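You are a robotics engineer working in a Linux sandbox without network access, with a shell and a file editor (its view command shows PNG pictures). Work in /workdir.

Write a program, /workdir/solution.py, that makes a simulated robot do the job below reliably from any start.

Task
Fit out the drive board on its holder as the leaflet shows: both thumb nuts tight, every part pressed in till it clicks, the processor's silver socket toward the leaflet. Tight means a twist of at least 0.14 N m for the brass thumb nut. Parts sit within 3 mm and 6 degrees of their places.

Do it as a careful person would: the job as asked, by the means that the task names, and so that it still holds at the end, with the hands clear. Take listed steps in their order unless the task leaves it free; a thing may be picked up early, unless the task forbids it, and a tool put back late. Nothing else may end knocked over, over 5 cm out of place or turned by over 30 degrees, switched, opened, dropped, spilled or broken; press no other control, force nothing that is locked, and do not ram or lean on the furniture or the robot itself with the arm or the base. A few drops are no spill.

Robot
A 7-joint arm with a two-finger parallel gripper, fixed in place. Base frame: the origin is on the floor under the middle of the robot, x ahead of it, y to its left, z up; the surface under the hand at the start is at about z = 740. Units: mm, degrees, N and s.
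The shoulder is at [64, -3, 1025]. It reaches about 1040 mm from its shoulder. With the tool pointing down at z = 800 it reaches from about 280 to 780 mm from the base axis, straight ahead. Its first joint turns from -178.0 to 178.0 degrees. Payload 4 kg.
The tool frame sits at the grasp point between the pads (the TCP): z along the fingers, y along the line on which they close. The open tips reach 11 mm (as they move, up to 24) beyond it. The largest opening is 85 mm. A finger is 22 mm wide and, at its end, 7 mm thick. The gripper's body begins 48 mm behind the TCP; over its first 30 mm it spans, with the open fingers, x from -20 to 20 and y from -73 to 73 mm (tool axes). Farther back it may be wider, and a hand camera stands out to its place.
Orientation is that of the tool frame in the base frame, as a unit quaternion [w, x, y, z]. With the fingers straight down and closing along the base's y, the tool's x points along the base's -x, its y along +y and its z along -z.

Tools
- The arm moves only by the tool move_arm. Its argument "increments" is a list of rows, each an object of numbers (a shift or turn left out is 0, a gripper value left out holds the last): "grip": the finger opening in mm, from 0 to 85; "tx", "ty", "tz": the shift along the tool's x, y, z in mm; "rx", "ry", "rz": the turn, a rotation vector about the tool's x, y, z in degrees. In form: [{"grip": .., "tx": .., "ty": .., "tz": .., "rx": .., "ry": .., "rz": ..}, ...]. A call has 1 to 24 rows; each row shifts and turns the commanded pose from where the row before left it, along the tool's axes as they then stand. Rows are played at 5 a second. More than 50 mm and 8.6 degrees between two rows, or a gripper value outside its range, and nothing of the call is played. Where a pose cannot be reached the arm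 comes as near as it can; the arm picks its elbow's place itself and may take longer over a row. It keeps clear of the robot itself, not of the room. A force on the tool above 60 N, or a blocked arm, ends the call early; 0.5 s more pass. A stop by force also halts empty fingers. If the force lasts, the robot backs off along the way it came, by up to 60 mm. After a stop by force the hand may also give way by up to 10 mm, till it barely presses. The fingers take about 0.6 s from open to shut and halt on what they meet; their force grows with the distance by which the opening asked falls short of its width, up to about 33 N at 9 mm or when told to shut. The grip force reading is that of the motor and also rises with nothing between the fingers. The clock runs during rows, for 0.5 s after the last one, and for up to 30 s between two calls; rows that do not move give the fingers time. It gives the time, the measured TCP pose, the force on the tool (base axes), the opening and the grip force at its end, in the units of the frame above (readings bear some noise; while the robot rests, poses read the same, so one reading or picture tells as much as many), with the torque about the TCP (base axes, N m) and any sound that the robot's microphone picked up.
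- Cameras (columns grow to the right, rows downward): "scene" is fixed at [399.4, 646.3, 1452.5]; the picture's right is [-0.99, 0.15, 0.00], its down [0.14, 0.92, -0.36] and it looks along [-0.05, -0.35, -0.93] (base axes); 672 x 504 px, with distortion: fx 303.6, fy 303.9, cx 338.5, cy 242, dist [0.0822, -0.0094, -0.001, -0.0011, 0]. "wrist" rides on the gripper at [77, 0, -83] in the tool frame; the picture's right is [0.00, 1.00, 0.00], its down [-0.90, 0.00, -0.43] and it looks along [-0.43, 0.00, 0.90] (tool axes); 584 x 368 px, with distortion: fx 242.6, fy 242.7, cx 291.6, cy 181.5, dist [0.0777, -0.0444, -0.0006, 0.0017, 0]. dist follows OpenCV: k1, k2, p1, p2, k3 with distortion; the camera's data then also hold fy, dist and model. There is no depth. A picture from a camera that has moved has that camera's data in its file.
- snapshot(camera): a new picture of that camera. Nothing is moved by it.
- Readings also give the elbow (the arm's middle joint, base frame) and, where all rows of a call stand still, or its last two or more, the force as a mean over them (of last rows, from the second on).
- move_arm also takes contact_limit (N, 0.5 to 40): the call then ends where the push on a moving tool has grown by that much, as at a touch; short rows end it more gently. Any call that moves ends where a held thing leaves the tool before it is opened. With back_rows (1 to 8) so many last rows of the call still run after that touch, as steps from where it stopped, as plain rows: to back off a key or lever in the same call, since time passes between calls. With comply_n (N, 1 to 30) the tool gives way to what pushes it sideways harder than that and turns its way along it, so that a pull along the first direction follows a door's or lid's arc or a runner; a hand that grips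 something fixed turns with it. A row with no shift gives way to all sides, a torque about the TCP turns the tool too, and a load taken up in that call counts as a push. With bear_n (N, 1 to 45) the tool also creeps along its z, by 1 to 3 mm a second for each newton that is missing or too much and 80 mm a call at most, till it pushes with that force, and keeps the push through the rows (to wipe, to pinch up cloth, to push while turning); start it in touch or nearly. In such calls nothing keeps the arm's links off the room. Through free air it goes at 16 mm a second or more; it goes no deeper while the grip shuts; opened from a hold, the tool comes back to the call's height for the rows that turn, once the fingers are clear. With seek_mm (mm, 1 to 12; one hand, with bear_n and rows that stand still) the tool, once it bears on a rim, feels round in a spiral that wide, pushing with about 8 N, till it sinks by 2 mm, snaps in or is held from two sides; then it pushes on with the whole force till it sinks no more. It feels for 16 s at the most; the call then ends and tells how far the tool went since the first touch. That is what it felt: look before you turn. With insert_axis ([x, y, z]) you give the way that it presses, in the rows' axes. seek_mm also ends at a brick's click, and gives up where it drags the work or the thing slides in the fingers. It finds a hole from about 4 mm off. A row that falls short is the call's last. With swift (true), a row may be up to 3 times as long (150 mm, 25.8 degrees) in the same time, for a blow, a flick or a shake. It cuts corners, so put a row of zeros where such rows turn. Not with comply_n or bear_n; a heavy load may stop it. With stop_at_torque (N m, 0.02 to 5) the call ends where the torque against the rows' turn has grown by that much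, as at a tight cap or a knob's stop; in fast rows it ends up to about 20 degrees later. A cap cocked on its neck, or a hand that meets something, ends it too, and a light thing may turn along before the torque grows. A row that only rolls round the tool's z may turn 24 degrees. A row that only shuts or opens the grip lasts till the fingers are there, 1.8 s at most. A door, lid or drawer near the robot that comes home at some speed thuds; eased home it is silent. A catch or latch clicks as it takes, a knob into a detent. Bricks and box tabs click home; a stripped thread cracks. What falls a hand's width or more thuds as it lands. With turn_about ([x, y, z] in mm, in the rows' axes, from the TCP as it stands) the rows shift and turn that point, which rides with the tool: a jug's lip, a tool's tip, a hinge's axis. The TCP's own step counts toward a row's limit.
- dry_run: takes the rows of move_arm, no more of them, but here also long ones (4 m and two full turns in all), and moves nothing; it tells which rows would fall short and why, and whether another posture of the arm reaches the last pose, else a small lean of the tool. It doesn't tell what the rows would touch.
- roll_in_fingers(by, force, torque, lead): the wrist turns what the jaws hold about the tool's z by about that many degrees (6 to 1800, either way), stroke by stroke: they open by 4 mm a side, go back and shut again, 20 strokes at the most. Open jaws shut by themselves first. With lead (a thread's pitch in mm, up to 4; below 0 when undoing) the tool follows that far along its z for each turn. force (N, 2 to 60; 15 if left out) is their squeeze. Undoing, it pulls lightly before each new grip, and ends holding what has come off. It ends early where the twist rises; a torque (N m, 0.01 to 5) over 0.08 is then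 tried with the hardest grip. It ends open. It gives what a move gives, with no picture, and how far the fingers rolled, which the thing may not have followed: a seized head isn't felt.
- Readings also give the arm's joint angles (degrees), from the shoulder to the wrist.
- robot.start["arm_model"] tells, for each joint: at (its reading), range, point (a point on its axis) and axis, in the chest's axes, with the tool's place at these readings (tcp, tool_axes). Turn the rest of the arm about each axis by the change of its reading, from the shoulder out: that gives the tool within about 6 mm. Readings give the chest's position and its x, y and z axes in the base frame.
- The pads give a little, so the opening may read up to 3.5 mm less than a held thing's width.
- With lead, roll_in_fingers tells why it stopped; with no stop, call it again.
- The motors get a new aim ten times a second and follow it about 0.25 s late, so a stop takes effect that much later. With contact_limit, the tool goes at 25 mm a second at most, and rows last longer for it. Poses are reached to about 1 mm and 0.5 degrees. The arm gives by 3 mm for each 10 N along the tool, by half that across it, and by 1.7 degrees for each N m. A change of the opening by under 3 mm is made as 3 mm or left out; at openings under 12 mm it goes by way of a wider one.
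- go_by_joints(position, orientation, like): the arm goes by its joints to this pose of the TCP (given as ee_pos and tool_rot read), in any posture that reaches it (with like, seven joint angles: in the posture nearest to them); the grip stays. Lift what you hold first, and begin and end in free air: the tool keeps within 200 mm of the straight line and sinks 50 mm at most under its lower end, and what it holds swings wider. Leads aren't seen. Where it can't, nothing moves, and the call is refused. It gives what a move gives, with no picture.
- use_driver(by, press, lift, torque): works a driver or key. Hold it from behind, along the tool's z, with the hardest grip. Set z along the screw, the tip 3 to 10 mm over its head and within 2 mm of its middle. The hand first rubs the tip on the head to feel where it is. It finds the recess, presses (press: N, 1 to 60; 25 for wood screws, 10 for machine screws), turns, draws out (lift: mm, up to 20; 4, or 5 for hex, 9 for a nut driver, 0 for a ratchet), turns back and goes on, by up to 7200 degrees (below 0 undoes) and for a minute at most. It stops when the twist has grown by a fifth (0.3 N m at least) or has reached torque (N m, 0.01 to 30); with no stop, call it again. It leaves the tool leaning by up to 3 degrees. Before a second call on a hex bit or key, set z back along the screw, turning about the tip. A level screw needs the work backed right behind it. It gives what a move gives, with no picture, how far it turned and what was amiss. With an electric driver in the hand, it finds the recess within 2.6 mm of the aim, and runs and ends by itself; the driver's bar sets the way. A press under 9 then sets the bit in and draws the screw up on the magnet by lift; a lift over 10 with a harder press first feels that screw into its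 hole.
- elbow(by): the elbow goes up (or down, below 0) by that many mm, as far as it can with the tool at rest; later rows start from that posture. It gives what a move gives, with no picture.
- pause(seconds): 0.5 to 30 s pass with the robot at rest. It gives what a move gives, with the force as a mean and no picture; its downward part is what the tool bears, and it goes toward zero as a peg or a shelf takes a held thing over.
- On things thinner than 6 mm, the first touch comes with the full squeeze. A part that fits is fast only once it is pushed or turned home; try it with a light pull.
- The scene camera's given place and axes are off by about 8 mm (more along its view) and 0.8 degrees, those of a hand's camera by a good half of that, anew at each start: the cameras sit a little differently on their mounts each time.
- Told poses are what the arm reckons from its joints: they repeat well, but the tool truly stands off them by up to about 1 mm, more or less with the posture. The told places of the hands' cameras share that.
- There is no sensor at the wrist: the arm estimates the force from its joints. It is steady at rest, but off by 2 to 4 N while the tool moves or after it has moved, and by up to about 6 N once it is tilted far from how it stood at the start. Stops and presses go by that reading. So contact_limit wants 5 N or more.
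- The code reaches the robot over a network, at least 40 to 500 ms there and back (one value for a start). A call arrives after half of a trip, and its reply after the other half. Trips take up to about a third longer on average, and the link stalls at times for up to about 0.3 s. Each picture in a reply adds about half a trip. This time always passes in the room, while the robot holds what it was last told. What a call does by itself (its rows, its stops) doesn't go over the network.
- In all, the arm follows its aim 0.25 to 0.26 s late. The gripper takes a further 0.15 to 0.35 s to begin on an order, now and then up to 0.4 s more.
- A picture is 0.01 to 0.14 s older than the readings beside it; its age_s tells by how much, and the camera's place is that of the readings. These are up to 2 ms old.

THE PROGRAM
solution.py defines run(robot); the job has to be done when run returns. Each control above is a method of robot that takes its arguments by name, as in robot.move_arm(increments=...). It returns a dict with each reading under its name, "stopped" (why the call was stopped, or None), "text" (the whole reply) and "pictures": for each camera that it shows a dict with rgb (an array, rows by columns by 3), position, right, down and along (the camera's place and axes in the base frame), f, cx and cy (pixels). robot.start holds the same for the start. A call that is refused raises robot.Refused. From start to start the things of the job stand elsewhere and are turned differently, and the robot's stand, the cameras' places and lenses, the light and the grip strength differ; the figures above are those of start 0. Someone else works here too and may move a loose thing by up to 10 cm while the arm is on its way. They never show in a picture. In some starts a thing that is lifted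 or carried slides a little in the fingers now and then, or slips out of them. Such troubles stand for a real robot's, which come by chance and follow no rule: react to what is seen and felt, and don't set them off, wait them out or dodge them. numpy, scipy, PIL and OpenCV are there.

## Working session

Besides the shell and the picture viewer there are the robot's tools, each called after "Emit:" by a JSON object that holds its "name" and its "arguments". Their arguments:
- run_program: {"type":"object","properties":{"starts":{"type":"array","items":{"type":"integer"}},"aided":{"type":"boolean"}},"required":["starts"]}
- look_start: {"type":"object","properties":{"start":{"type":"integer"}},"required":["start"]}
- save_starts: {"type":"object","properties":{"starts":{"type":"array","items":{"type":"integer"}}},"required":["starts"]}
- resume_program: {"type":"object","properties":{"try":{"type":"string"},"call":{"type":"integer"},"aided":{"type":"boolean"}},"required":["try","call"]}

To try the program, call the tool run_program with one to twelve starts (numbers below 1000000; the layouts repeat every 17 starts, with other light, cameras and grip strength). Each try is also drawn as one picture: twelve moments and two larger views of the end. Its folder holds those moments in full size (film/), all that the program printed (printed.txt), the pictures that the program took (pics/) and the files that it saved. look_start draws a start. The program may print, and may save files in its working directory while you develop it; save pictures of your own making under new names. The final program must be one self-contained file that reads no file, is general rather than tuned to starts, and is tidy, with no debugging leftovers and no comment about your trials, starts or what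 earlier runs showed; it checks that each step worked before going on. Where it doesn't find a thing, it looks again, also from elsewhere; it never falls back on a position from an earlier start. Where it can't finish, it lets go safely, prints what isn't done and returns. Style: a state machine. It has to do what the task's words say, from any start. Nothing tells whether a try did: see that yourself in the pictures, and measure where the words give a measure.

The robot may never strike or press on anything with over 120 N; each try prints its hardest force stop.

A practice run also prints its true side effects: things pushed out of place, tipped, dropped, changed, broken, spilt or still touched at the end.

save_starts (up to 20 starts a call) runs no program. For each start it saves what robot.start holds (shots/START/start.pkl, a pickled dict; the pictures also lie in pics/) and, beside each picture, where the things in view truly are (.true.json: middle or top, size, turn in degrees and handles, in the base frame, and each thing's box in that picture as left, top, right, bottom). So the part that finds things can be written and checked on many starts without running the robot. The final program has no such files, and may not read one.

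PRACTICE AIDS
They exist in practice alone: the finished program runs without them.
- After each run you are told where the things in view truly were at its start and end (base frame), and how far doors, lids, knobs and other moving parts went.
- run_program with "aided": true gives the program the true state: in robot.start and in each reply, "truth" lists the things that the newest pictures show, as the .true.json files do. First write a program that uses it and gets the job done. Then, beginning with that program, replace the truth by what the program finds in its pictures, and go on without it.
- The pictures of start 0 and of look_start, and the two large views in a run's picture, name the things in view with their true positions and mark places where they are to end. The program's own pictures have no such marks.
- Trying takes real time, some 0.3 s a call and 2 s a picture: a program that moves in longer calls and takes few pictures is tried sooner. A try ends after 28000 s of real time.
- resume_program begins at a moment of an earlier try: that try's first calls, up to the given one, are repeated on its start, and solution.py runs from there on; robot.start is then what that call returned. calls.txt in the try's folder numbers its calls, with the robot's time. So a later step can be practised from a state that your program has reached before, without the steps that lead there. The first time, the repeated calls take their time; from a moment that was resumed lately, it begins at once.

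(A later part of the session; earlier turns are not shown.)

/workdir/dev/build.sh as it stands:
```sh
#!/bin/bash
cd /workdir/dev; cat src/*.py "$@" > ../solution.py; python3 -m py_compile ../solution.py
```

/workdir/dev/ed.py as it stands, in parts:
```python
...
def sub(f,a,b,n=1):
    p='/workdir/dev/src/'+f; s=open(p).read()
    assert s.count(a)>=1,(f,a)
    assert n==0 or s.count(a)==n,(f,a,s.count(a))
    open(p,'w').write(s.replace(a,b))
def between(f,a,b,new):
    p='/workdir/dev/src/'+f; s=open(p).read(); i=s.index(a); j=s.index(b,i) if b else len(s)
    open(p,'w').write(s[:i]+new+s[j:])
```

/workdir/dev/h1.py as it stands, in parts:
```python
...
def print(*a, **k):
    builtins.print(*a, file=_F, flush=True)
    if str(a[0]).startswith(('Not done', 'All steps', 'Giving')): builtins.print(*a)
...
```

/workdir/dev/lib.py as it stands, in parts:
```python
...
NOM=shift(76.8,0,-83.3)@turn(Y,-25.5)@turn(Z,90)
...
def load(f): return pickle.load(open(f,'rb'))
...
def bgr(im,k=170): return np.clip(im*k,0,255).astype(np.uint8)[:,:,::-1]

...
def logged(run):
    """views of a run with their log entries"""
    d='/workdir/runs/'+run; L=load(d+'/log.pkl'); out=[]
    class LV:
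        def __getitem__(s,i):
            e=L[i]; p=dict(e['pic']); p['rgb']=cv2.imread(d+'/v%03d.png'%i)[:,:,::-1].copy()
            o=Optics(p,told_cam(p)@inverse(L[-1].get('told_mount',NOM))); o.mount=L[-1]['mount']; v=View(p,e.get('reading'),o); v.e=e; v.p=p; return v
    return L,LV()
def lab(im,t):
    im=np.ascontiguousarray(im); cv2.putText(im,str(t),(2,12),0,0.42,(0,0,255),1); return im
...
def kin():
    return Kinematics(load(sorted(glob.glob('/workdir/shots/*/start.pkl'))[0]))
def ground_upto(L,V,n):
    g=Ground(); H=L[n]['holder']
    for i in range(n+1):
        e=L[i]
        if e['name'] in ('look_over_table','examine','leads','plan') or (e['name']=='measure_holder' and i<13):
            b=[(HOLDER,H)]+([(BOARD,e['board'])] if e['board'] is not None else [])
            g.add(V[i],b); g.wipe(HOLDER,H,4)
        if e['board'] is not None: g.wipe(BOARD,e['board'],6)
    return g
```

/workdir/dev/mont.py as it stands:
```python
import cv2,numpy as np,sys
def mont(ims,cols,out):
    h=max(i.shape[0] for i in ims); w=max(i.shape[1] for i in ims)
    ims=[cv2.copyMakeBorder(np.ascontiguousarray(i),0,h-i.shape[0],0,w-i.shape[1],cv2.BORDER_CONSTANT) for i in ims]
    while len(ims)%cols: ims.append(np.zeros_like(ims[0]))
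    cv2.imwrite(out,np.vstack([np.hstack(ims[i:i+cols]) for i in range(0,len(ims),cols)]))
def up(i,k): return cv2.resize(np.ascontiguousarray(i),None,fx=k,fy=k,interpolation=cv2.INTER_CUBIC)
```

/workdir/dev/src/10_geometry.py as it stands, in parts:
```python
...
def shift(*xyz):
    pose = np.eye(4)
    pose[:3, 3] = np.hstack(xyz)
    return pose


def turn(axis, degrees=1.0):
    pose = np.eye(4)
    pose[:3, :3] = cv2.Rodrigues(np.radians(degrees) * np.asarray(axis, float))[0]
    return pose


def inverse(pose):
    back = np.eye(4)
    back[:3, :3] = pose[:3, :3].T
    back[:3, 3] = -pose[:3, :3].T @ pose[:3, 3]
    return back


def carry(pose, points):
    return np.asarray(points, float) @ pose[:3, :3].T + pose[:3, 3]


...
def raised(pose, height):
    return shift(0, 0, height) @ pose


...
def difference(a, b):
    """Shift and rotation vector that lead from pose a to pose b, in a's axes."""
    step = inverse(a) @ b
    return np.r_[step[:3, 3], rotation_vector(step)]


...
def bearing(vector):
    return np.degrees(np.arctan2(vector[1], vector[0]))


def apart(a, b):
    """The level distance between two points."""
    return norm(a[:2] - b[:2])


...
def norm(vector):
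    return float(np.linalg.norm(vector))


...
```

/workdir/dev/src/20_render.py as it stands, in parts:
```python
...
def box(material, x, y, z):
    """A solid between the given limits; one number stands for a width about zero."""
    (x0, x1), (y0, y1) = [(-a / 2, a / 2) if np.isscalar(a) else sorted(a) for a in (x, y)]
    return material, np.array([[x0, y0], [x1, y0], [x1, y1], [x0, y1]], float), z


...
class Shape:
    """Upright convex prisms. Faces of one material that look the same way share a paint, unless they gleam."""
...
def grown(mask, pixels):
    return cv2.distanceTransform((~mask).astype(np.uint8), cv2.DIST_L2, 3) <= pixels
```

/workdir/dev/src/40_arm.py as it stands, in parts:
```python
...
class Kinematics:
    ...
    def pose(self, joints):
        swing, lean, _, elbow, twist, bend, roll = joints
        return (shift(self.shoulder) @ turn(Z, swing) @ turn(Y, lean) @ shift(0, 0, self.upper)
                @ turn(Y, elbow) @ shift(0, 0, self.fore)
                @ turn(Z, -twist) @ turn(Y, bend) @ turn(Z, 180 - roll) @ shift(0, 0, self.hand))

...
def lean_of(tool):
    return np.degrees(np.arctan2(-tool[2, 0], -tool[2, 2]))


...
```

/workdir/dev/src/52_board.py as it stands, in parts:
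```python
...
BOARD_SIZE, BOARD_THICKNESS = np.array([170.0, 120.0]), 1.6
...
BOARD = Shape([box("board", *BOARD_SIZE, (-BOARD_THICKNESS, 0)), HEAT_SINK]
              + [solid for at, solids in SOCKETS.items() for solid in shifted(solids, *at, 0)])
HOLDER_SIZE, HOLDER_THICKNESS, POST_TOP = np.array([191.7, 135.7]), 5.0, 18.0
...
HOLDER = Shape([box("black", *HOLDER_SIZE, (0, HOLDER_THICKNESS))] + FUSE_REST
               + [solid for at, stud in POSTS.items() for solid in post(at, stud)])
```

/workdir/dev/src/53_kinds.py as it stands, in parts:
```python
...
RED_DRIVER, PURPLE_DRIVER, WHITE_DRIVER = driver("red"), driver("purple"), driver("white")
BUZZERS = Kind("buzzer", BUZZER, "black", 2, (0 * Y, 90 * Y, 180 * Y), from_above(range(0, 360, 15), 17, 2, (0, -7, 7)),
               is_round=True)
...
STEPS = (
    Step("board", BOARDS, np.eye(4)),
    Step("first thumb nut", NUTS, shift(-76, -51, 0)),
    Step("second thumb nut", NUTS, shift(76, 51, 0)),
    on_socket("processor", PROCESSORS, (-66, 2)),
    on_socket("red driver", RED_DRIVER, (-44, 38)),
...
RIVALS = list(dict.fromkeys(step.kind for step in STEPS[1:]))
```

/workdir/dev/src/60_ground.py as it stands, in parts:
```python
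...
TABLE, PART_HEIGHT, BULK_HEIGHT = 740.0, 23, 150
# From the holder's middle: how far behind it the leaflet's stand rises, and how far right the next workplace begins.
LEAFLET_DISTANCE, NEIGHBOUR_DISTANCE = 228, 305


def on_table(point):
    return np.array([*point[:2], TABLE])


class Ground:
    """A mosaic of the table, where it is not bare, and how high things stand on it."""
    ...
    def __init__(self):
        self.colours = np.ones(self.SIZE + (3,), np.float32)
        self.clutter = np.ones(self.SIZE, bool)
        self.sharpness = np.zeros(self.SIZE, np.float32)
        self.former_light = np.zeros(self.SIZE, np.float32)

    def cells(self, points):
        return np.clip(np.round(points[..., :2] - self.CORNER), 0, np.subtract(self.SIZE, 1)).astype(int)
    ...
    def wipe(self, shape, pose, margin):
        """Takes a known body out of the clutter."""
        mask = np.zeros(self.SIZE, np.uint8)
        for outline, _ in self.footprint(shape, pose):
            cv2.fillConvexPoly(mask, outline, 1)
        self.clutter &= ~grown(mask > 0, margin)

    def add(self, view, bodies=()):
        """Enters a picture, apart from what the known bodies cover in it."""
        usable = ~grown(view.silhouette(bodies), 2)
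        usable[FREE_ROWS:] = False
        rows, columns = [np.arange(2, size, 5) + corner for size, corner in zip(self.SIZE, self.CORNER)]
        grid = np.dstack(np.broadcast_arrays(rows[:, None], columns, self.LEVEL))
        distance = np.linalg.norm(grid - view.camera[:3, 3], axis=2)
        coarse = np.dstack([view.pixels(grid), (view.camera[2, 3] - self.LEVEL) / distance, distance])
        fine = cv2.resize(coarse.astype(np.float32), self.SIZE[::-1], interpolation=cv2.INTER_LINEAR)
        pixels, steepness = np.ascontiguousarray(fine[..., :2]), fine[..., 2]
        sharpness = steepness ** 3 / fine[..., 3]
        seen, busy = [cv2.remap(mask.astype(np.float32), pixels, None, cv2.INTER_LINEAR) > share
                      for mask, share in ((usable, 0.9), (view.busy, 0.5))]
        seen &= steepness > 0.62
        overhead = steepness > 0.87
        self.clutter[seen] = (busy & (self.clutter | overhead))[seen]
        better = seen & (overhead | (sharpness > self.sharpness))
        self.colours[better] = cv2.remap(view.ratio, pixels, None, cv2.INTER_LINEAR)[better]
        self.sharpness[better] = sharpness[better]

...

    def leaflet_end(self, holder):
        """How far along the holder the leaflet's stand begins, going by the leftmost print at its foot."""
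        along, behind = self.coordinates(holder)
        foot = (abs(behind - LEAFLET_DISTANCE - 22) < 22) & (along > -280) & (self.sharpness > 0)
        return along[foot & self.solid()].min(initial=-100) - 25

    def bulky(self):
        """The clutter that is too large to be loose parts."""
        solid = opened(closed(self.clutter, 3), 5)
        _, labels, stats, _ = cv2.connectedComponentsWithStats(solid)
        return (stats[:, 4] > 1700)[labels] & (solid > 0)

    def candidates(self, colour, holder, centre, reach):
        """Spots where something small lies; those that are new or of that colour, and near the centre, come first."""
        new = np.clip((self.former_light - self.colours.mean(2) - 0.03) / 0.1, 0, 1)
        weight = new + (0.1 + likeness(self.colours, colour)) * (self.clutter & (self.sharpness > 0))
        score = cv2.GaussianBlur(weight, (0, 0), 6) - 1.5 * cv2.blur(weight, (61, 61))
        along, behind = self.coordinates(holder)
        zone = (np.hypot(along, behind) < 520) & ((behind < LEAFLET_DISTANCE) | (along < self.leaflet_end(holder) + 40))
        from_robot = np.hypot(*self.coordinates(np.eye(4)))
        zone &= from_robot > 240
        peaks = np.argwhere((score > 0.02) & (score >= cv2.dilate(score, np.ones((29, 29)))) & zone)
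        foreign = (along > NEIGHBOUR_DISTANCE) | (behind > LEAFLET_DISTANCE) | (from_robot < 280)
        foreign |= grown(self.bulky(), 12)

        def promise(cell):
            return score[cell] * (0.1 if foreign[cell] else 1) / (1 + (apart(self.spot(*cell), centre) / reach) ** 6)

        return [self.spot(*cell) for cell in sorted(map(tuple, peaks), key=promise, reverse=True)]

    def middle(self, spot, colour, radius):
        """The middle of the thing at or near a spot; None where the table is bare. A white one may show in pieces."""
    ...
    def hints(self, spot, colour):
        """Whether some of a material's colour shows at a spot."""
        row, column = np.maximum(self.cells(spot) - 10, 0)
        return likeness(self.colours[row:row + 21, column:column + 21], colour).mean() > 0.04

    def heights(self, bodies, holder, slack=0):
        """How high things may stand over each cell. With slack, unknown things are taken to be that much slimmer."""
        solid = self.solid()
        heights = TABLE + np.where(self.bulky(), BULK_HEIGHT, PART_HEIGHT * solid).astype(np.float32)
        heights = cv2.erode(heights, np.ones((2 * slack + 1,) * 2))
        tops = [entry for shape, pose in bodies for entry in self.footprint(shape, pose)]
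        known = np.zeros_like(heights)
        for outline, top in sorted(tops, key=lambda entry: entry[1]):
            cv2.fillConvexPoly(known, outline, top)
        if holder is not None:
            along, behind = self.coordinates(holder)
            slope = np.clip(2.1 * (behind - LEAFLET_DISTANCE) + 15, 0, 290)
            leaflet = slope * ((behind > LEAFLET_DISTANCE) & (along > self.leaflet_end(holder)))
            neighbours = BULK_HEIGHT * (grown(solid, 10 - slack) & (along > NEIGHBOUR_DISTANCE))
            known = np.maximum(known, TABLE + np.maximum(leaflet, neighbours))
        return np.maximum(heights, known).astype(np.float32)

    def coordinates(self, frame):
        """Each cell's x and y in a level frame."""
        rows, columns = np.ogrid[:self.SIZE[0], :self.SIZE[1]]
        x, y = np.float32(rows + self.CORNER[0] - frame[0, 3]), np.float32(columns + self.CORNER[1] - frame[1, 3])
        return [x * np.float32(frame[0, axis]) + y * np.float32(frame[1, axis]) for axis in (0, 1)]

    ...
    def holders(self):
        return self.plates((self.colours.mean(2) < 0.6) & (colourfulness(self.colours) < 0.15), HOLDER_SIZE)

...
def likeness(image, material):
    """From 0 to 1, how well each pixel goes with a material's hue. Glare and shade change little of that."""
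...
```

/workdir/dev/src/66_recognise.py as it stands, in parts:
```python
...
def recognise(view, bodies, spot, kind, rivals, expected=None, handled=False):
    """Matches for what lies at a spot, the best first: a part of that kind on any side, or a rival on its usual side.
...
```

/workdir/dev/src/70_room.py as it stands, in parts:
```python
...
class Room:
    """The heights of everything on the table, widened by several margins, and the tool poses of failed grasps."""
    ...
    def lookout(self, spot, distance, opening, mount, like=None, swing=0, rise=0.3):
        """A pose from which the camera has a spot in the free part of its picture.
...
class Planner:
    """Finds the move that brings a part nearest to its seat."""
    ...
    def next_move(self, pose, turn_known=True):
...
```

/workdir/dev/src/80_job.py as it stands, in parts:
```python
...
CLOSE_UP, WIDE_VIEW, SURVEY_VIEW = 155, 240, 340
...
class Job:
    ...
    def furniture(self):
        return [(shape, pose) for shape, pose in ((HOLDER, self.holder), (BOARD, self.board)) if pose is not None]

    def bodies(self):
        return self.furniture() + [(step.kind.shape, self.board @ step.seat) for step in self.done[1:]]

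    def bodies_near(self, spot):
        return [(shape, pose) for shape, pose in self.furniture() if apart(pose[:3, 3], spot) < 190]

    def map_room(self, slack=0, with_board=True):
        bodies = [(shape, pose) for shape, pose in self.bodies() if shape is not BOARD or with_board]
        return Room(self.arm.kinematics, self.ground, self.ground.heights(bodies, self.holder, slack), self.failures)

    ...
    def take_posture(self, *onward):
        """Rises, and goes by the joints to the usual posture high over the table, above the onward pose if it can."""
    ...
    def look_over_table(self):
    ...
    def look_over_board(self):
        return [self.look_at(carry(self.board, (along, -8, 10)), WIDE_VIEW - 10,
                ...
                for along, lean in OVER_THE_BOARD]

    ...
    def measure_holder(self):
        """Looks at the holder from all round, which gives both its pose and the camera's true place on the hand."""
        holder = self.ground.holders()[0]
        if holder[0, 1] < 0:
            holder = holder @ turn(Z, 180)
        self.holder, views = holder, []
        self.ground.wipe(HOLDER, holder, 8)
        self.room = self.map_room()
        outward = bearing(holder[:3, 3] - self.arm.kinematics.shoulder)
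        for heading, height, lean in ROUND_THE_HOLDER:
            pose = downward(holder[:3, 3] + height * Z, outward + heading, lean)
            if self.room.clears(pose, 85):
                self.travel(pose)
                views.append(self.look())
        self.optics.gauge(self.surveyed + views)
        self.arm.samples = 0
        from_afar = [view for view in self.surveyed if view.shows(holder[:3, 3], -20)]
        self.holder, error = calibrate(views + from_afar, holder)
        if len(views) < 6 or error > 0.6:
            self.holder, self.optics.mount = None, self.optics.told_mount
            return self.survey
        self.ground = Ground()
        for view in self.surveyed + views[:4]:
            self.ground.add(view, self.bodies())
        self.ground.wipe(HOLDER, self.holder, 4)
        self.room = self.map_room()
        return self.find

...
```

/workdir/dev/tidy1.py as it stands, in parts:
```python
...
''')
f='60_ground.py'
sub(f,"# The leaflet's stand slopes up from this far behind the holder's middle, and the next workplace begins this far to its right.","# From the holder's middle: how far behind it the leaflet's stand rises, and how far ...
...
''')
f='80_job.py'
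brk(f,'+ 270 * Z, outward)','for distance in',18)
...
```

```bash
cd /workdir/dev; cp -r src src_old9; cat ed.py; cat > e7.py <<'E'
from ed import *
f='60_ground.py'
sub(f,'''# From the holder's middle: how far behind it the leaflet's stand rises, and how far right the next workplace begins.
LEAFLET_DISTANCE, NEIGHBOUR_DISTANCE = 228, 305
''','''# How far to the right of the holder's middle the next workplace begins.
NEIGHBOUR_DISTANCE = 305
# The leaflet leans back on a stand behind the holder. A piece of its foot is drawn behind parts that lie close to it.
LEAFLET_LENGTH, LEAFLET_SLOPE, LEAFLET_TOP = 420, 1.75, 280
LEAFLET_FOOT = Shape([box("white", 90, (-2, 45), (0, 3))])
''')
sub(f,'''        self.former_light = np.zeros(self.SIZE, np.float32)
''','''        self.former_light = np.zeros(self.SIZE, np.float32)
        self.leaflet, self.stand = None, np.zeros(self.SIZE, np.float32)
''')
sub(f,'''        self.clutter[seen] = (busy & (self.clutter | overhead))[seen]
''','''        self.clutter[seen] = (busy & (self.clutter | overhead) & (self.stand == 0))[seen]
''')
between(f,'    def leaflet_end(self, holder):','    def bulky(self):','''    def find_leaflet(self, holder):
        """Finds the middle of the leaflet's foot, a long light edge behind the holder, and enters its stand."""
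        light, found = self.colours.mean(2), []
        grid = np.dstack(np.broadcast_arrays(np.arange(-450, 451, 3), np.arange(160, 270)[:, None], 0))
        for yaw in np.arange(-10, 10.1, 0.5):
            cells = tuple(np.moveaxis(self.cells(carry(holder @ turn(Z, yaw), grid)), -1, 0))
            strip, unseen = light[cells], self.sharpness[cells][2:-2] == 0
            rise = np.where(unseen, 0.2, np.tanh((strip[4:] - strip[:-4]) / 0.2) * (strip[:-4] > 0.6))
            score = cv2.blur(rise, (LEAFLET_LENGTH // 3, 1), borderType=cv2.BORDER_CONSTANT)
            found.append((score.max(), holder @ turn(Z, yaw) @ shift(grid[2:-2].reshape(-1, 3)[score.argmax()])))
        self.leaflet = max(found, key=lambda entry: entry[0])[1]
        along, behind = self.coordinates(self.leaflet)
        self.stand = np.minimum(LEAFLET_SLOPE * behind + 8, LEAFLET_TOP)
        self.stand *= (behind > -2) & (abs(along) < LEAFLET_LENGTH / 2 + 10)
        self.clutter &= self.stand == 0

''')
between(f,'        weight = new + (0.1','        peaks = np.argwhere','''        weight = new + (0.1 + likeness(self.colours, colour)) * (self.clutter & (self.sharpness > 0))
        weight *= self.stand == 0
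        score = cv2.GaussianBlur(weight, (0, 0), 6) - 1.5 * cv2.blur(weight, (61, 61))
        along, behind = self.coordinates(holder)
        from_robot = np.hypot(*self.coordinates(np.eye(4)))
        zone = (np.hypot(along, behind) < 520) & (from_robot > 240)
''')
sub(f,'''(behind > LEAFLET_DISTANCE) | (from_robot < 280)''','''(self.coordinates(self.leaflet)[1] > 10) | (from_robot < 280)''')
between(f,'        if holder is not None:\n            along, behind = self.coordinates(holder)','        return np.maximum(heights, known)','''        if holder is not None:
            neighbours = BULK_HEIGHT * (grown(solid, 10 - slack) & (self.coordinates(holder)[0] > NEIGHBOUR_DISTANCE))
            known = np.maximum(known, TABLE + np.maximum(self.stand, neighbours))
''')
f='80_job.py'
sub(f,'''        return [(shape, pose) for shape, pose in self.furniture() if apart(pose[:3, 3], spot) < 190]
''','''        bodies = [(shape, pose) for shape, pose in self.furniture() if apart(pose[:3, 3], spot) < 190]
        along, behind, _ = carry(inverse(self.ground.leaflet), spot)
        limit = LEAFLET_LENGTH / 2 - LEAFLET_FOOT.high[0]
        if behind > -35 and abs(along) < LEAFLET_LENGTH / 2 + 25:
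            bodies.append((LEAFLET_FOOT, self.ground.leaflet @ shift(np.clip(along, -limit, limit) * X)))
        return bodies
''')
sub(f,'''        self.ground.wipe(HOLDER, holder, 8)
''','''        self.ground.wipe(HOLDER, holder, 8)
        self.ground.find_leaflet(holder)
''')
sub(f,'''        self.ground.wipe(HOLDER, self.holder, 4)
''','''        self.ground.wipe(HOLDER, self.holder, 4)
        self.ground.find_leaflet(self.holder)
''')
E
python3 e7.py; diff -r src_old9 src | head -120
```

```text
import sys
def sub(f,a,b,n=1):
    p='/workdir/dev/src/'+f; s=open(p).read()
    assert s.count(a)>=1,(f,a)
    assert n==0 or s.count(a)==n,(f,a,s.count(a))
    open(p,'w').write(s.replace(a,b))
def between(f,a,b,new):
    p='/workdir/dev/src/'+f; s=open(p).read(); i=s.index(a); j=s.index(b,i) if b else len(s)
    open(p,'w').write(s[:i]+new+s[j:])
diff -r src_old9/60_ground.py src/60_ground.py
6,7c6,10
< # From the holder's middle: how far behind it the leaflet's stand rises, and how far right the next workplace begins.
< LEAFLET_DISTANCE, NEIGHBOUR_DISTANCE = 228, 305
---
> # How far to the right of the holder's middle the next workplace begins.
> NEIGHBOUR_DISTANCE = 305
> # The leaflet leans back on a stand behind the holder. A piece of its foot is drawn behind parts that lie close to it.
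> LEAFLET_LENGTH, LEAFLET_SLOPE, LEAFLET_TOP = 420, 1.75, 280
> LEAFLET_FOOT = Shape([box("white", 90, (-2, 45), (0, 3))])
23a27
>         self.leaflet, self.stand = None, np.zeros(self.SIZE, np.float32)
58c62
<         self.clutter[seen] = (busy & (self.clutter | overhead))[seen]
---
>         self.clutter[seen] = (busy & (self.clutter | overhead) & (self.stand == 0))[seen]
71,75c75,89
<     def leaflet_end(self, holder):
<         """How far along the holder the leaflet's stand begins, going by the leftmost print at its foot."""
<         along, behind = self.coordinates(holder)
<         foot = (abs(behind - LEAFLET_DISTANCE - 22) < 22) & (along > -280) & (self.sharpness > 0)
<         return along[foot & self.solid()].min(initial=-100) - 25
---
>     def find_leaflet(self, holder):
>         """Finds the middle of the leaflet's foot, a long light edge behind the holder, and enters its stand."""
>         light, found = self.colours.mean(2), []
>         grid = np.dstack(np.broadcast_arrays(np.arange(-450, 451, 3), np.arange(160, 270)[:, None], 0))
>         for yaw in np.arange(-10, 10.1, 0.5):
>             cells = tuple(np.moveaxis(self.cells(carry(holder @ turn(Z, yaw), grid)), -1, 0))
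>             strip, unseen = light[cells], self.sharpness[cells][2:-2] == 0
>             rise = np.where(unseen, 0.2, np.tanh((strip[4:] - strip[:-4]) / 0.2) * (strip[:-4] > 0.6))
>             score = cv2.blur(rise, (LEAFLET_LENGTH // 3, 1), borderType=cv2.BORDER_CONSTANT)
>             found.append((score.max(), holder @ turn(Z, yaw) @ shift(grid[2:-2].reshape(-1, 3)[score.argmax()])))
>         self.leaflet = max(found, key=lambda entry: entry[0])[1]
>         along, behind = self.coordinates(self.leaflet)
>         self.stand = np.minimum(LEAFLET_SLOPE * behind + 8, LEAFLET_TOP)
>         self.stand *= (behind > -2) & (abs(along) < LEAFLET_LENGTH / 2 + 10)
>         self.clutter &= self.stand == 0
86a101
>         weight *= self.stand == 0
89d103
<         zone = (np.hypot(along, behind) < 520) & ((behind < LEAFLET_DISTANCE) | (along < self.leaflet_end(holder) + 40))
91c105
<         zone &= from_robot > 240
---
>         zone = (np.hypot(along, behind) < 520) & (from_robot > 240)
93c107
<         foreign = (along > NEIGHBOUR_DISTANCE) | (behind > LEAFLET_DISTANCE) | (from_robot < 280)
---
>         foreign = (along > NEIGHBOUR_DISTANCE) | (self.coordinates(self.leaflet)[1] > 10) | (from_robot < 280)
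132,136c146,147
<             along, behind = self.coordinates(holder)
<             slope = np.clip(2.1 * (behind - LEAFLET_DISTANCE) + 15, 0, 290)
<             leaflet = slope * ((behind > LEAFLET_DISTANCE) & (along > self.leaflet_end(holder)))
<             neighbours = BULK_HEIGHT * (grown(solid, 10 - slack) & (along > NEIGHBOUR_DISTANCE))
<             known = np.maximum(known, TABLE + np.maximum(leaflet, neighbours))
---
>             neighbours = BULK_HEIGHT * (grown(solid, 10 - slack) & (self.coordinates(holder)[0] > NEIGHBOUR_DISTANCE))
>             known = np.maximum(known, TABLE + np.maximum(self.stand, neighbours))
diff -r src_old9/80_job.py src/80_job.py
82c82,87
<         return [(shape, pose) for shape, pose in self.furniture() if apart(pose[:3, 3], spot) < 190]
---
>         bodies = [(shape, pose) for shape, pose in self.furniture() if apart(pose[:3, 3], spot) < 190]
>         along, behind, _ = carry(inverse(self.ground.leaflet), spot)
>         limit = LEAFLET_LENGTH / 2 - LEAFLET_FOOT.high[0]
>         if behind > -35 and abs(along) < LEAFLET_LENGTH / 2 + 25:
>             bodies.append((LEAFLET_FOOT, self.ground.leaflet @ shift(np.clip(along, -limit, limit) * X)))
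>         return bodies
185a191
>         self.ground.find_leaflet(holder)
203a210
>         self.ground.find_leaflet(self.holder)
```

```bash
cd /workdir/dev; python3 - <<'E'
s=open('lib.py').read()
s=s.replace("        if e['board'] is not None: g.wipe(BOARD,e['board'],6)\n","        if e['board'] is not None: g.wipe(BOARD,e['board'],6)\n        if e['name']=='find_board' and g.leaflet is None: g.find_leaflet(H)\n")
open('lib.py','w').write(s)
E
cat t46.py | head -30; cat > t52.py <<'E'
from lib import *
runs={}
for d in sorted(glob.glob('/workdir/runs/0[456]*')):
    if os.path.exists(d+'/log.pkl'): runs[int(d.split('start')[1])%17]=os.path.basename(d)
ims=[]
for lay,r in sorted(runs.items()):
    L,V=logged(r)
    n=next((i for i,e in enumerate(L) if e['name']=='find_board'),None)
    if n is None or L[n]['holder'] is None: print(lay,r,'skip'); continue
    g=ground_upto(L,V,n); H=L[n]['holder']
    g0=Ground()
    for i in range(9):
        v=V[i]; v.optics.mount=v.optics.told_mount; g0.add(v)
    H0=g0.holders()[0]; H0=H0@turn(Z,180*(H0[0,1]<0)); t=time.time(); g0.find_leaflet(H0)
    print(lay,r,difference(H,g.leaflet).round(1),carry(inverse(H),g.leaflet[:3,3]).round(),carry(inverse(g.leaflet),g0.leaflet[:3,3]).round(),round(time.time()-t,2))
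    rows=np.arange(-45,45); cols=np.arange(-300,300)
    c=g.cells(carry(g.leaflet,np.dstack(np.broadcast_arrays(cols[None,:],rows[:,None],0.)))); im=bgr(g.colours[c[...,0],c[...,1]],200).copy()
    m=g.stand[c[...,0],c[...,1]]>0; im[m,0]//=2
    ims.append(lab(im[::-1].copy(),lay))
cv2.imwrite('/tmp/a.png',grid(ims,2))
E
OMP_NUM_THREADS=1 python3 t52.py
```

```text
from lib import *
import copy
K=kin(); rng=np.random.default_rng(int(sys.argv[1]))
runs=['048_start%d'%s for s in (51,52,53,54,55,56,57,63,64,65,66,67)]+['049_start%d'%s for s in (75,76,77,78,79)]
for run in runs:
    L,V=logged(run); H=L[-1]['holder']; nb=[i for i,e in enumerate(L) if e['board'] is not None][0]
    g=ground_upto(L,V,nb); B0=L[nb]['board']; seat=raised(H,POST_TOP+BOARD_THICKNESS)
    T=[t for e in L for t in e['truth'] or [] if 'leaflet' in t['name'] and abs(t['centre'][1]-H[1,3])<200][0]
    out=[]
    for k in range(6):
        d=100*toward(bearing(B0[:3,3]-K.shoulder)+rng.uniform(-50,50))
        pose=shift(d)@B0@turn(Z,rng.uniform(-30,30))
        c=carry(pose,BOARD.corners)
        if ((c[:,0]>T['centre'][0]-100)&(c[:,1]<T['centre'][1]+215)).any(): continue
        gg=copy.deepcopy(g); gg.add(V[nb]) if 0 else None
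        m=np.zeros(gg.SIZE,np.uint8); cv2.circle(m,tuple(int(v) for v in gg.cells(pose[:3,3])[::-1]),170,1,-1)
        gg.clutter&=~((m>0)&(gg.sharpness==0)); gg.wipe(BOARD,pose,6)
        room=Room(K,gg,gg.heights([(HOLDER,H)],H),[]); o='%d:'%apart(pose[:3,3],K.shoulder)
        for n in range(3):
            mv=Planner(room,BOARDS,seat,H).next_move(pose)
            if mv is None: o+='NONE'; break
            o+=f"{'F' if mv.to_seat else 'p'}{lean_of(mv.part@mv.grasp.tool):.0f}"
            if mv.to_seat: break
            pose=mv.goal
        out.append(o)
    print(run,round(apart(B0[:3,3],K.shoulder)),out,flush=True)
0 062_start204 [  6.1 204.5   0.    0.    0.    2.5] [  6. 204.   0.] [49.  0. -0.] 0.07
1 062_start205 [  0. 212.   0.   0.   0.   0.] [  0. 212.   0.] [ 1. -2. -0.] 0.07
2 062_start206 [  0. 212.   0.   0.   0.   0.] [  0. 212.   0.] [ 0.  4. -0.] 0.07
3 062_start207 [-30.6 204.5   0.    0.    0.    1. ] [-31. 204.   0.] [ 0. -0. -1.] 0.07
4 062_start208 [ 57. 210.   0.   0.   0.   0.] [ 57. 210.   0.] [2. 6. 0.] 0.07
5 062_start209 [ 95.  208.3   0.    0.    0.   -3. ] [ 95. 208.   0.] [ 2.  8. -0.] 0.07
6 062_start210 [ 93.8 219.4   0.    0.    0.   -1. ] [ 94. 219.   0.] [-2. -1. -0.] 0.07
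7 062_start211 [-10.1 215.1   0.    0.    0.   -0.5] [-10. 215.   0.] [-3. -5. -0.] 0.07
8 062_start212 [ -0. 212.   0.   0.   0.   0.] [  0. 212.   0.] [3. 6. 0.] 0.06
9 062_start213 [ 60.7 201.7   0.    0.    0.    1.5] [ 61. 202.   0.] [ 1.  1. -0.] 0.06
10 062_start214 [  0. 212.   0.   0.   0.   0.] [  0. 212.   0.] [ 0. -3.  0.] 0.06
11 062_start215 [-66. 221.   0.   0.   0.   0.] [-66. 221.   0.] [ 4.  0. -0.] 0.06
12 058_start80 [ 21.1 209.3   0.    0.    0.   -2.5] [ 21. 209.   0.] [ 4. -9. -0.] 0.06
13 049_start81 [ 64.9 220.4   0.    0.    0.   -0.5] [ 65. 220.   0.] [-0. -1. -0.] 0.06
14 049_start82 [-21.6 208.7   0.    0.    0.    1. ] [-22. 209.   0.] [1. 1. 0.] 0.07
15 059_start66 [ 38.6 203.7   0.    0.    0.    3.5] [ 39. 204.   0.] [-1.  5. -0.] 0.06
16 058_start169 [  4.4 211.    0.    0.    0.   -2. ] [  4. 211.   0.] [-1. -0.  0.] 0.07
```

View /tmp/a.png

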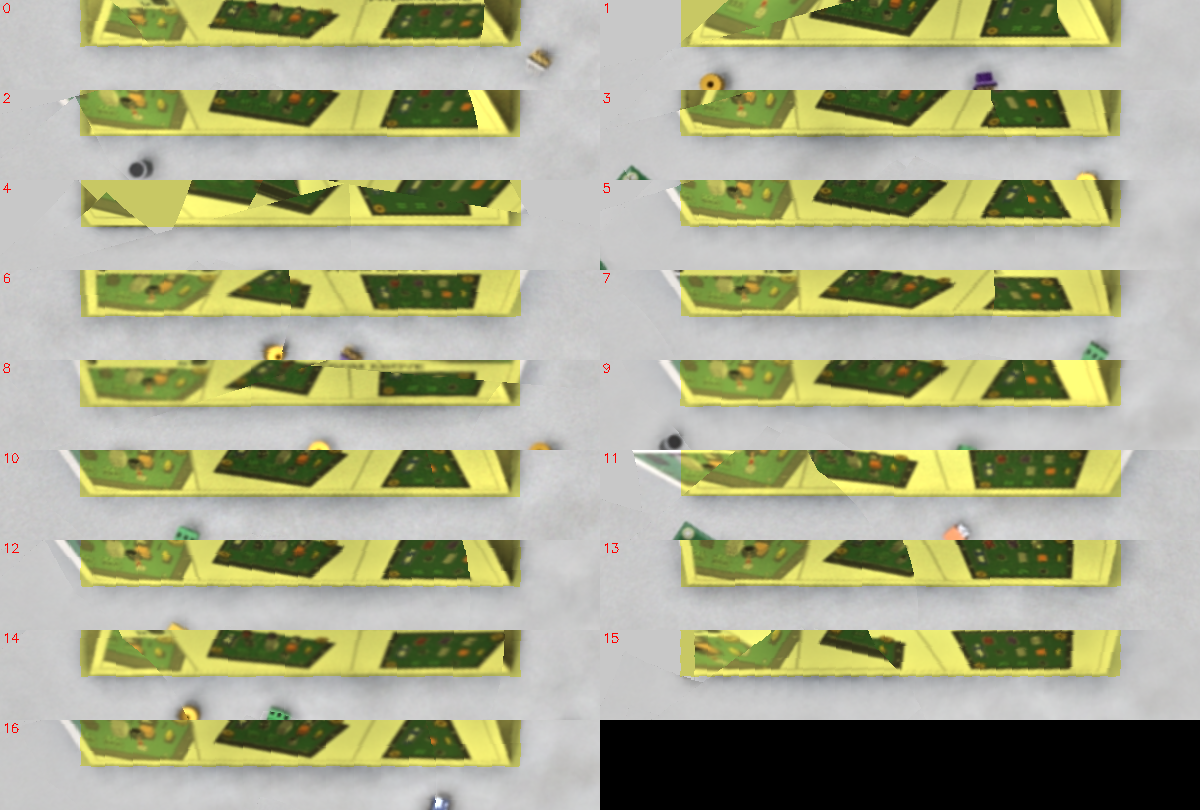

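```bash
cd /workdir/dev; cat > t51.py <<'E'
from lib import *
L,V=logged('062_start212'); K=kin()
for n in (91,120):
    g=ground_upto(L,V,n); H=L[n]['holder']; B=L[n]['board']
    spot=g.middle(on_table(np.array([773.,-71,0])),'red',norm(RED_DRIVER.shape.high-RED_DRIVER.shape.low)/2); print(spot, carry(inverse(g.leaflet),spot))
    class J: ground=g; furniture=lambda s:[(HOLDER,H),(BOARD,B)]
    bodies=Job.bodies_near(J(),spot)
    rivals=[o for o in RIVALS if o is not RED_DRIVER and g.hints(spot,o.colour)]
    M=recognise(V[n],bodies,spot,RED_DRIVER,rivals,None,True)
    for m in M[:6]: print(m.kind.name,round(m.flaw,2),m.pose[2,:3],carry(m.pose,m.kind.shape.middle),round(bearing(m.pose[:3,0])))
    print([tuple(c[:2].round().astype(int).tolist()) for c in g.candidates('red',H,np.array([574,-151,740.]),340)[:8]])
pose=M[0].pose; g.wipe(RED_DRIVER.shape,pose,5)
room=Room(K,g,g.heights([(HOLDER,H),(BOARD,B)],H),[])
m=Planner(room,RED_DRIVER,B@STEPS[4].seat,H).next_move(pose)
print(m and (m.cost,m.grasp.width,lean_of(m.part@m.grasp.tool),(m.part@m.grasp.tool)[:3,1],m.goal[:3,3],m.goal[2,:3]))
E
OMP_NUM_THREADS=1 python3 t51.py; cat > t54.py <<'E'
from lib import *
import copy
K=kin(); rng=np.random.default_rng(0)
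L,V=logged(sys.argv[1]); n=next(i for i,e in enumerate(L) if e['name']=='find_board')
g=ground_upto(L,V,n); H=L[n]['holder']; B=raised(H,POST_TOP+BOARD_THICKNESS); g.clutter&=g.sharpness==0
room=Room(K,g,g.heights([(HOLDER,H),(BOARD,B)],H),[])
for st in STEPS[1:]:
    k=st.kind
    if st.name.startswith(('second','purple','white')): continue
    out=[]
    for gap in (0,6,15):
        o=''
        for rest in k.rests[:4]:
          for r in range(2):
            p=turn(Z,rng.uniform(0,360))@rest
            pose=g.leaflet@shift(rng.uniform(-180,180),-gap-carry(p,k.shape.corners)[:,1].max(),0)@p
            m=Planner(room,k,B@st.seat,H).next_move(pose,k is not BUZZERS)
            try: room.lookout(on_table(pose[:3,3]),CLOSE_UP,30,NOM)
            except OutOfReach: o+='L'
            o+='-' if m is None else 'F' if m.to_seat else 'p'
        out.append(f'{gap}:{o}')
    print(k.name,out,flush=True)
E
(OMP_NUM_THREADS=1 python3 t54.py 062_start212 > /tmp/o1 &  OMP_NUM_THREADS=1 python3 t54.py 062_start208 > /tmp/o2; wait); cat /tmp/o1 /tmp/o2
```

```text
[772.   -71.29 740.  ] [166.52  -9.38   0.29]
red driver 0.35 [-0.  0. -1.] [772.5  -70.54 751.15] 168
relay 0.46 [-1.  0.  0.] [775.49 -71.11 747.65] 169
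red driver 0.46 [0. 0. 1.] [771.87 -70.46 751.15] -13
red driver 0.46 [0. 0. 1.] [771.87 -70.46 751.15] 167
red driver 0.59 [-0.97  0.   -0.22] [772.92 -71.54 747.38] -93
red driver 0.61 [-0.97  0.   -0.22] [773.27 -70.86 747.38] 64
[(772, -71), (530, -119), (643, -362), (396, -148), (575, -74), (459, 79), (570, 262), (627, 226)]
[772.1  -71.04 740.  ] [166.27  -9.28   0.29]
red driver 0.33 [-0.  0. -1.] [772.56 -70.56 751.15] 167
red driver 0.44 [0. 0. 1.] [772.02 -70.35 751.15] -13
red driver 0.44 [0. 0. 1.] [772.02 -70.34 751.15] 167
relay 0.46 [-1.  0.  0.] [775.59 -71.   747.65] 168
red driver 0.57 [-0.97  0.   -0.22] [772.95 -71.16 747.38] -92
red driver 0.6 [-0.97  0.   -0.22] [772.83 -70.68 747.38] 65
[(772, -71), (459, 80), (638, -360), (529, -119), (395, -145), (575, -74), (570, 260), (685, 207)]
(np.float64(31.268360959121203), np.float64(20.3), np.float64(-10.000000000000012), array([-0.22, -0.98,  0.  ]), array([720. , -60. , 755.9]), array([-0.,  0., -1.]))
thumb nut ['0:pppppppp', '6:pppppppp', '15:FFpppppp']
processor ['0:Fppppppp', '6:pppppppp', '15:pppppppp']
red driver ['0:ppFppppp', '6:ppFppppp', '15:ppFppppp']
buzzer ['0:pppppp', '6:pppppp', '15:pppppp']
relay ['0:pppppppp', '6:ppFFpppp', '15:ppFFpppp']
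fuse ['0:pppppp', '6:pppppp', '15:pppppp']
terminal block ['0:pppFpppp', '6:ppFFpppp', '15:ppFFpppp']
knob ['0:pppppp', '6:pppppp', '15:FFpppp']
thumb nut ['0:ppppppp-', '6:pppppppp', '15:pppppppp']
processor ['0:pppppppp', '6:pppppppp', '15:pppppppp']
red driver ['0:pppppppp', '6:pppppppp', '15:pppppppp']
buzzer ['0:pppppp', '6:pppppp', '15:pppppp']
relay ['0:pppppppp', '6:pppppppp', '15:pppppppp']
fuse ['0:pppppp', '6:pppppp', '15:pppppp']
terminal block ['0:pppppppp', '6:pppppppp', '15:pppppppp']
knob ['0:pppppp', '6:pppppp', '15:pppppp']
```

```bash
cd /workdir/dev; grep -h -A3 "held thing left the tool; the commanded pose is now the measured one$" ../runs/0[56]*/dbg.txt | grep "opening" | sed -E 's/.*\[ *([-0-9.]+) +([-0-9.]+) +([-0-9.]+) *\]/\3/' | sort -n | awk '{printf "%d ", $1-740}'; echo; cat > t55.py <<'E'
from lib import *
L,V=logged('062_start212'); K=kin(); n=62
g=ground_upto(L,V,n); H=L[n]['holder']; B=L[n]['board']
print([(t['name'],t['centre'],t['size']) for t in L[61]['truth']+L[62]['truth'] if t['centre'][1]<-150])
a,b=g.cells(np.array([330,-480.,0])),g.cells(np.array([800,50.,0]))
s=np.s_[a[0]:b[0],a[1]:b[1]]
h=g.heights([(HOLDER,H)],H)
ims=[bgr(g.colours[s],200),np.dstack([np.clip((h[s]-740)*1.6,0,255)]*3).astype(np.uint8)]
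cv2.imwrite('/tmp/a.png',np.hstack([i[::-1,::-1] for i in ims]))
E
OMP_NUM_THREADS=1 python3 t55.py; sed -n 1,226p src/40_arm.py | grep -n "def hand_points" -B12 -A22
```

```text
25 27 29 48 50 57 58 62 64 69 72 73 73 75 75 79 81 83 86 88 91 92 92 94 95 111 185 
[('red motor driver', [537.0, -191.0, 747.0], [16.0, 21.0, 22.0]), ('small gripper', [515.0, -255.0, 801.0], [22.0, 57.0, 119.0]), ('wooden gripper stand', [515.0, -255.0, 786.0], [60.0, 40.0, 93.0]), ('servo controller', [605.0, -255.0, 751.0], [60.0, 46.0, 23.0]), ('red motor driver', [537.0, -191.0, 747.0], [16.0, 21.0, 22.0]), ('small gripper', [515.0, -255.0, 801.0], [22.0, 57.0, 119.0]), ('wooden gripper stand', [515.0, -255.0, 786.0], [60.0, 40.0, 93.0]), ('servo controller', [605.0, -255.0, 751.0], [60.0, 46.0, 23.0])]
64-
65-def tip_reach(opening):
66-    """How far the fingertips reach beyond the TCP."""
67-    return np.sqrt(57.5 ** 2 - (opening / 2 - 5.5) ** 2) - 34
68-
69-
70-PAD = 11.0
71-# A finger's sections: from and to how far behind the tip, thickness and half width.
72-FINGER = ((0, 8, 7, PAD), (8, 20, 12, PAD), (20, 37, 17, PAD), (37, 60, 32, 20))
73-
74-
75-@functools.cache
76:def hand_points(width, opening):
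77-    """Points of the hand, in the tool's frame, with fingers that are about to close from an opening to a width."""
78-    tip = tip_reach(width)
79-    finger = np.vstack([lattice((-half, half), (opening / 2, opening / 2 + thick), (tip - far, tip - near), half / 2)
80-                        for near, far, thick, half in FINGER])
81-    wrist = [45 * toward(angle) - Z * back for angle in range(0, 360, 20) for back in range(70, 380, 18)]
82-    return np.vstack([finger, finger * (1, -1, 1), lattice((-20, 20), (-73, 73), (-78, -48), 14), wrist,
83-                      lattice((45, 88), (-26, 26), (-110, -78), 14)])
84-
85-
86-ROW_KEYS = ("tx", "ty", "tz", "rx", "ry", "rz")
87-JOINT_STIFFNESS = 750e3
88-# A level wiggle of unit size, as shifts and turns.
89-SWAYS = [np.sin(2 * np.pi * row / np.array([9, 6.5, 1, 1, 1, 4.6])) * (1, 0.8, 0, 0, 0, 0.5) for row in range(1, 19)]
90-
91-
92-class Interrupted(Exception):
93-    """A move ended early, or a check on it failed."""
94-
95-
96-class OutOfReach(Interrupted):
97-    """The hand can't get to a place."""
98-
```

View /tmp/a.png

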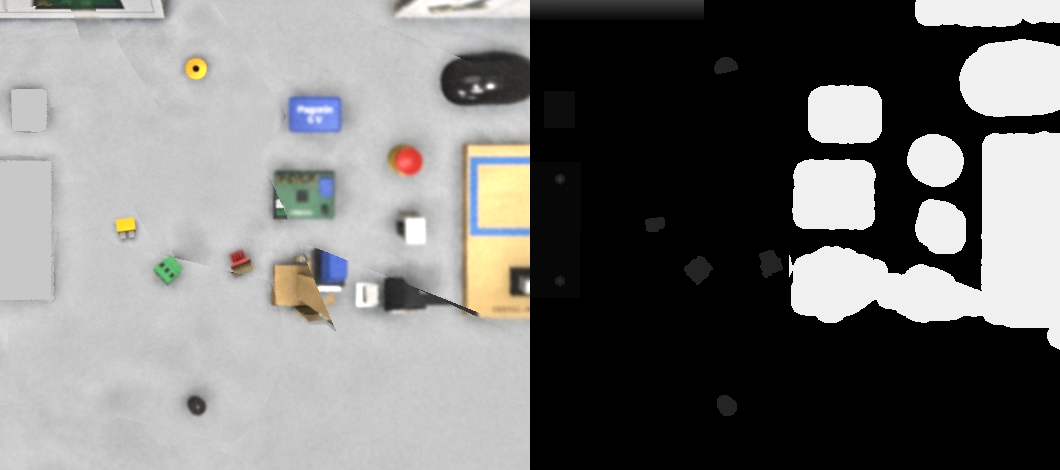

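```bash
cd /workdir/dev; cat o_goon.py; awk '$0 ~ /88[0-9]\.|89[0-9]\./' ../runs/062_start212/calls.txt | cut -c1-120 | head -30; head -3 ../runs/062_start212/calls.txt | cut -c1-150
```

```text
def _run_on(self):
    DEV['job'] = self
    state = self.begin
    while state:
        try:
            state = state()
        except (Interrupted, self.robot.Refused) as trouble:
            print(f"Interrupted: {trouble}")
            self.mishaps += 1
            state = self.recover if self.mishaps < 6 else self.next_step
            if state == self.next_step and self.hold is not None: self.let_go()
        except GiveUp as reason:
            print(f"Giving up: {reason}")
            state = self.next_step if self.holder is not None else self.finish
    print('end t', DEV['t'], 'cpu', round(time.process_time()))
Job.run = _run_on
294 880.5 s move_arm
295 883.3 s move_arm
296 884.2 s move_arm
297 885.6 s move_arm
298 886.5 s move_arm
299 892.1 s move_arm
300 893.8 s move_arm
301 894.0 s snapshot
302 897.3 s move_arm
303 898.3 s elbow
304 898.5 s snapshot
1 0.9 s move_arm
2 8.1 s go_by_joints
3 10.0 s move_arm
```

```bash
cd /workdir/dev; python3 - <<'E'
import pickle,numpy as np
L=pickle.load(open('/workdir/runs/062_start212/log.pkl','rb')); e=L[63]
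f=lambda a:'np.array('+repr(np.round(a,6).tolist())+')'
open('o_res.py','w').write(f'''
def _begin(self):
    self.take_posture()
    self.holder, self.board = {f(e['holder'])}, {f(e['board'])}
    self.optics.mount, self.optics.told_mount = {f(e['mount'])}, {f(e['told_mount'])}
    self.done, self.todo = list(STEPS[:4]), list(STEPS[4:5])
    self.look_over_table()
    self.ground.wipe(HOLDER, self.holder, 4); self.ground.wipe(BOARD, self.board, 6)
    self.ground.find_leaflet(self.holder); self.room = self.map_room()
    self.album = self.look_over_board()
    self.last_seen = np.array([574., -151, 925])
    return self.find
Job.begin = _begin
''')
E
./build.sh h1.py o_res.py
```

```text
(no output)
```

Emit:
{"name": "resume_program", "arguments": {"try": "062_start212", "call": 298, "aided": true}}

```text
start 212: the program ran to its end; ended at 887 s after 0 calls; force stops 0; side effects: none; picture: runs/063_start212/film.png
truly, at the start (base frame, mm): green drive board middle [595.0, 413.0, 754.0], turned -22.0 degrees; brass thumb nut middle [731.0, -147.0, 747.0], turned 143.0 degrees; brass thumb nut middle [733.0, 76.0, 747.0], turned -118.0 degrees; blue processor module middle [471.0, -87.0, 747.0], turned 168.0 degrees; red motor driver middle [537.0, -191.0, 747.0], turned 22.0 degrees; purple motor driver middle [459.0, 78.0, 747.0], turned -109.0 degrees; white motor driver middle [720.0, 277.0, 747.0], turned 164.0 degrees; orange relay middle [573.0, 262.0, 748.0], turned 24.0 degrees; round buzzer middle [396.0, -146.0, 749.0], turned 132.0 degrees; yellow fuse middle [574.0, -77.0, 742.0], turned -172.0 degrees; green terminal block middle [530.0, -119.0, 746.0], turned -137.0 degrees; green terminal block middle [627.0,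 226.0, 746.0], turned 33.0 degrees; grey speed knob middle [685.0, 207.0, 748.0], turned -126.0 degrees
truly, at the end (base frame, mm): green drive board middle [569.0, 94.0, 772.0], turned -90.0 degrees; brass thumb nut middle [621.0, 19.0, 767.0], turned -129.0 degrees; brass thumb nut middle [519.0, 171.0, 767.0], turned -86.0 degrees; blue processor module middle [572.0, 160.0, 769.0], turned -90.0 degrees; red motor driver middle [773.0, -71.0, 751.0], turned -12.0 degrees; purple motor driver middle [459.0, 78.0, 747.0], turned -109.0 degrees; white motor driver middle [720.0, 277.0, 747.0], turned 164.0 degrees; orange relay middle [573.0, 262.0, 748.0], turned 24.0 degrees; round buzzer middle [396.0, -146.0, 749.0], turned 132.0 degrees; yellow fuse middle [574.0, -77.0, 742.0], turned -172.0 degrees; green terminal block middle [530.0, -119.0, 746.0], turned -137.0 degrees; green terminal block middle [627.0, 226.0, 746.0], turned 33.0 degrees; grey speed knob middle [685.0, 207.0, 748.0], turned -126.0 degrees; small gripper middle [515.0, -255.0, 801.0], turned -90.0 degrees; wooden gripper stand middle [515.0, -255.0, 786.0], turned -90.0 degrees; servo controller middle [605.0, -255.0, 751.0], turned -90.0 degrees
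truly, parts that move: flat brown box lid flap turns from 90 (shut) to 0 (open) degrees: 0 at the start, 0 to 0 on the way, 0 at the end; flat brown box right lid wing turns from 90 (shut) to 0 (open) degrees: 0 at the start, 0 to 0 on the way, 0 at the end; flat brown box lid turns from 90 (shut) to 0 (open) degrees: 0 at the start, 0 to 0 on the way, 0 at the end
CRASH
```

```bash
cd /workdir/dev; cat ../runs/063_start212/dbg.txt | tail -20; sed -n 99,150p src/40_arm.py
```

```text
Traceback (most recent call last):
  File "solution.py", line 2556, in run
    try: _run(robot)
         ~~~~^^^^^^^
  File "solution.py", line 2440, in run
    Job(robot).run()
    ~~~^^^^^^^
  File "solution.py", line 1823, in __init__
    self.optics = Optics(robot.start["pictures"]["wrist"], self.arm.reading)
                         ~~~~~~~~~~~~~~~~~~~~~~~^^^^^^^^^
KeyError: 'wrist'


class Arm:
    """The robot's controls, with the commanded pose (aim), the last readings and a count of the clicks heard."""

    def __init__(self, robot):
        self.robot = robot
        self.kinematics = Kinematics(robot.start)
        self.offset, self.samples, self.clicks = np.zeros(3), 0, 0
        self.take(robot.start)
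        self.aim = self.pose

    def take(self, reply):
        w, *xyz = reply["tool_rot"]
        self.reading = shift(reply["ee_pos"])
        self.reading[:3, :3] = Rotation.from_quat([*xyz, w]).as_matrix()
        self.pose = shift(self.offset) @ self.reading
        self.opening = reply["gripper_width"]
        self.elbow, self.joints = np.array(reply["elbow"]), np.array(reply["joint angles"])
        self.clicks += any(sound in str(reply.get("heard")) for sound in ("snap", "click"))
        return reply

    def seen_at(self, pose):
        """Takes the camera's steadier word for the present pose, and keeps the readings in step with it."""
        self.samples = min(self.samples + 1, 8)
        change = (pose[:3, 3] - self.pose[:3, 3]) / self.samples
        self.offset, self.aim, self.pose = self.offset + change, shift(change) @ self.aim, pose

    def check(self, reply):
        if self.take(reply)["stopped"] or "out of reach" in reply.get("text", ""):
            self.aim = self.pose
            raise Interrupted(reply["stopped"]) if reply["stopped"] else OutOfReach("a pose is out of reach")

    def play(self, rows, **options):
        for first in range(0, len(rows), 24):
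            self.check(self.robot.move_arm(increments=rows[first:first + 24], **options))

    def follow(self, poses, step=45.0, opening=None, **options):
        """Moves through the poses along straight lines. A pose that is given twice is a short halt."""
        rows = []
        for pose in poses:
            gap = difference(self.aim, pose)
            count = int(max(norm(gap[:3]) / step, norm(gap[3:]) / 8.0)) + 1
            start = self.aim
            for share in np.arange(1, count + 1) / count:
                here = start @ nudge(gap * share)
                rows.append(dict(zip(ROW_KEYS, difference(self.aim, here).round(4).tolist())))
                self.aim = here
        if opening is not None:
            rows[0]["grip"] = float(opening)
        self.play(rows, **options)

    def is_near(self, pose):
```

```bash
cd /workdir/dev; cat >> o_res.py <<'E'
_run2 = run
def run(robot):
    robot.start['pictures'] = robot.snapshot(camera='wrist')['pictures']
    _run2(robot)
E
./build.sh h1.py o_res.py
```

```text
(no output)
```

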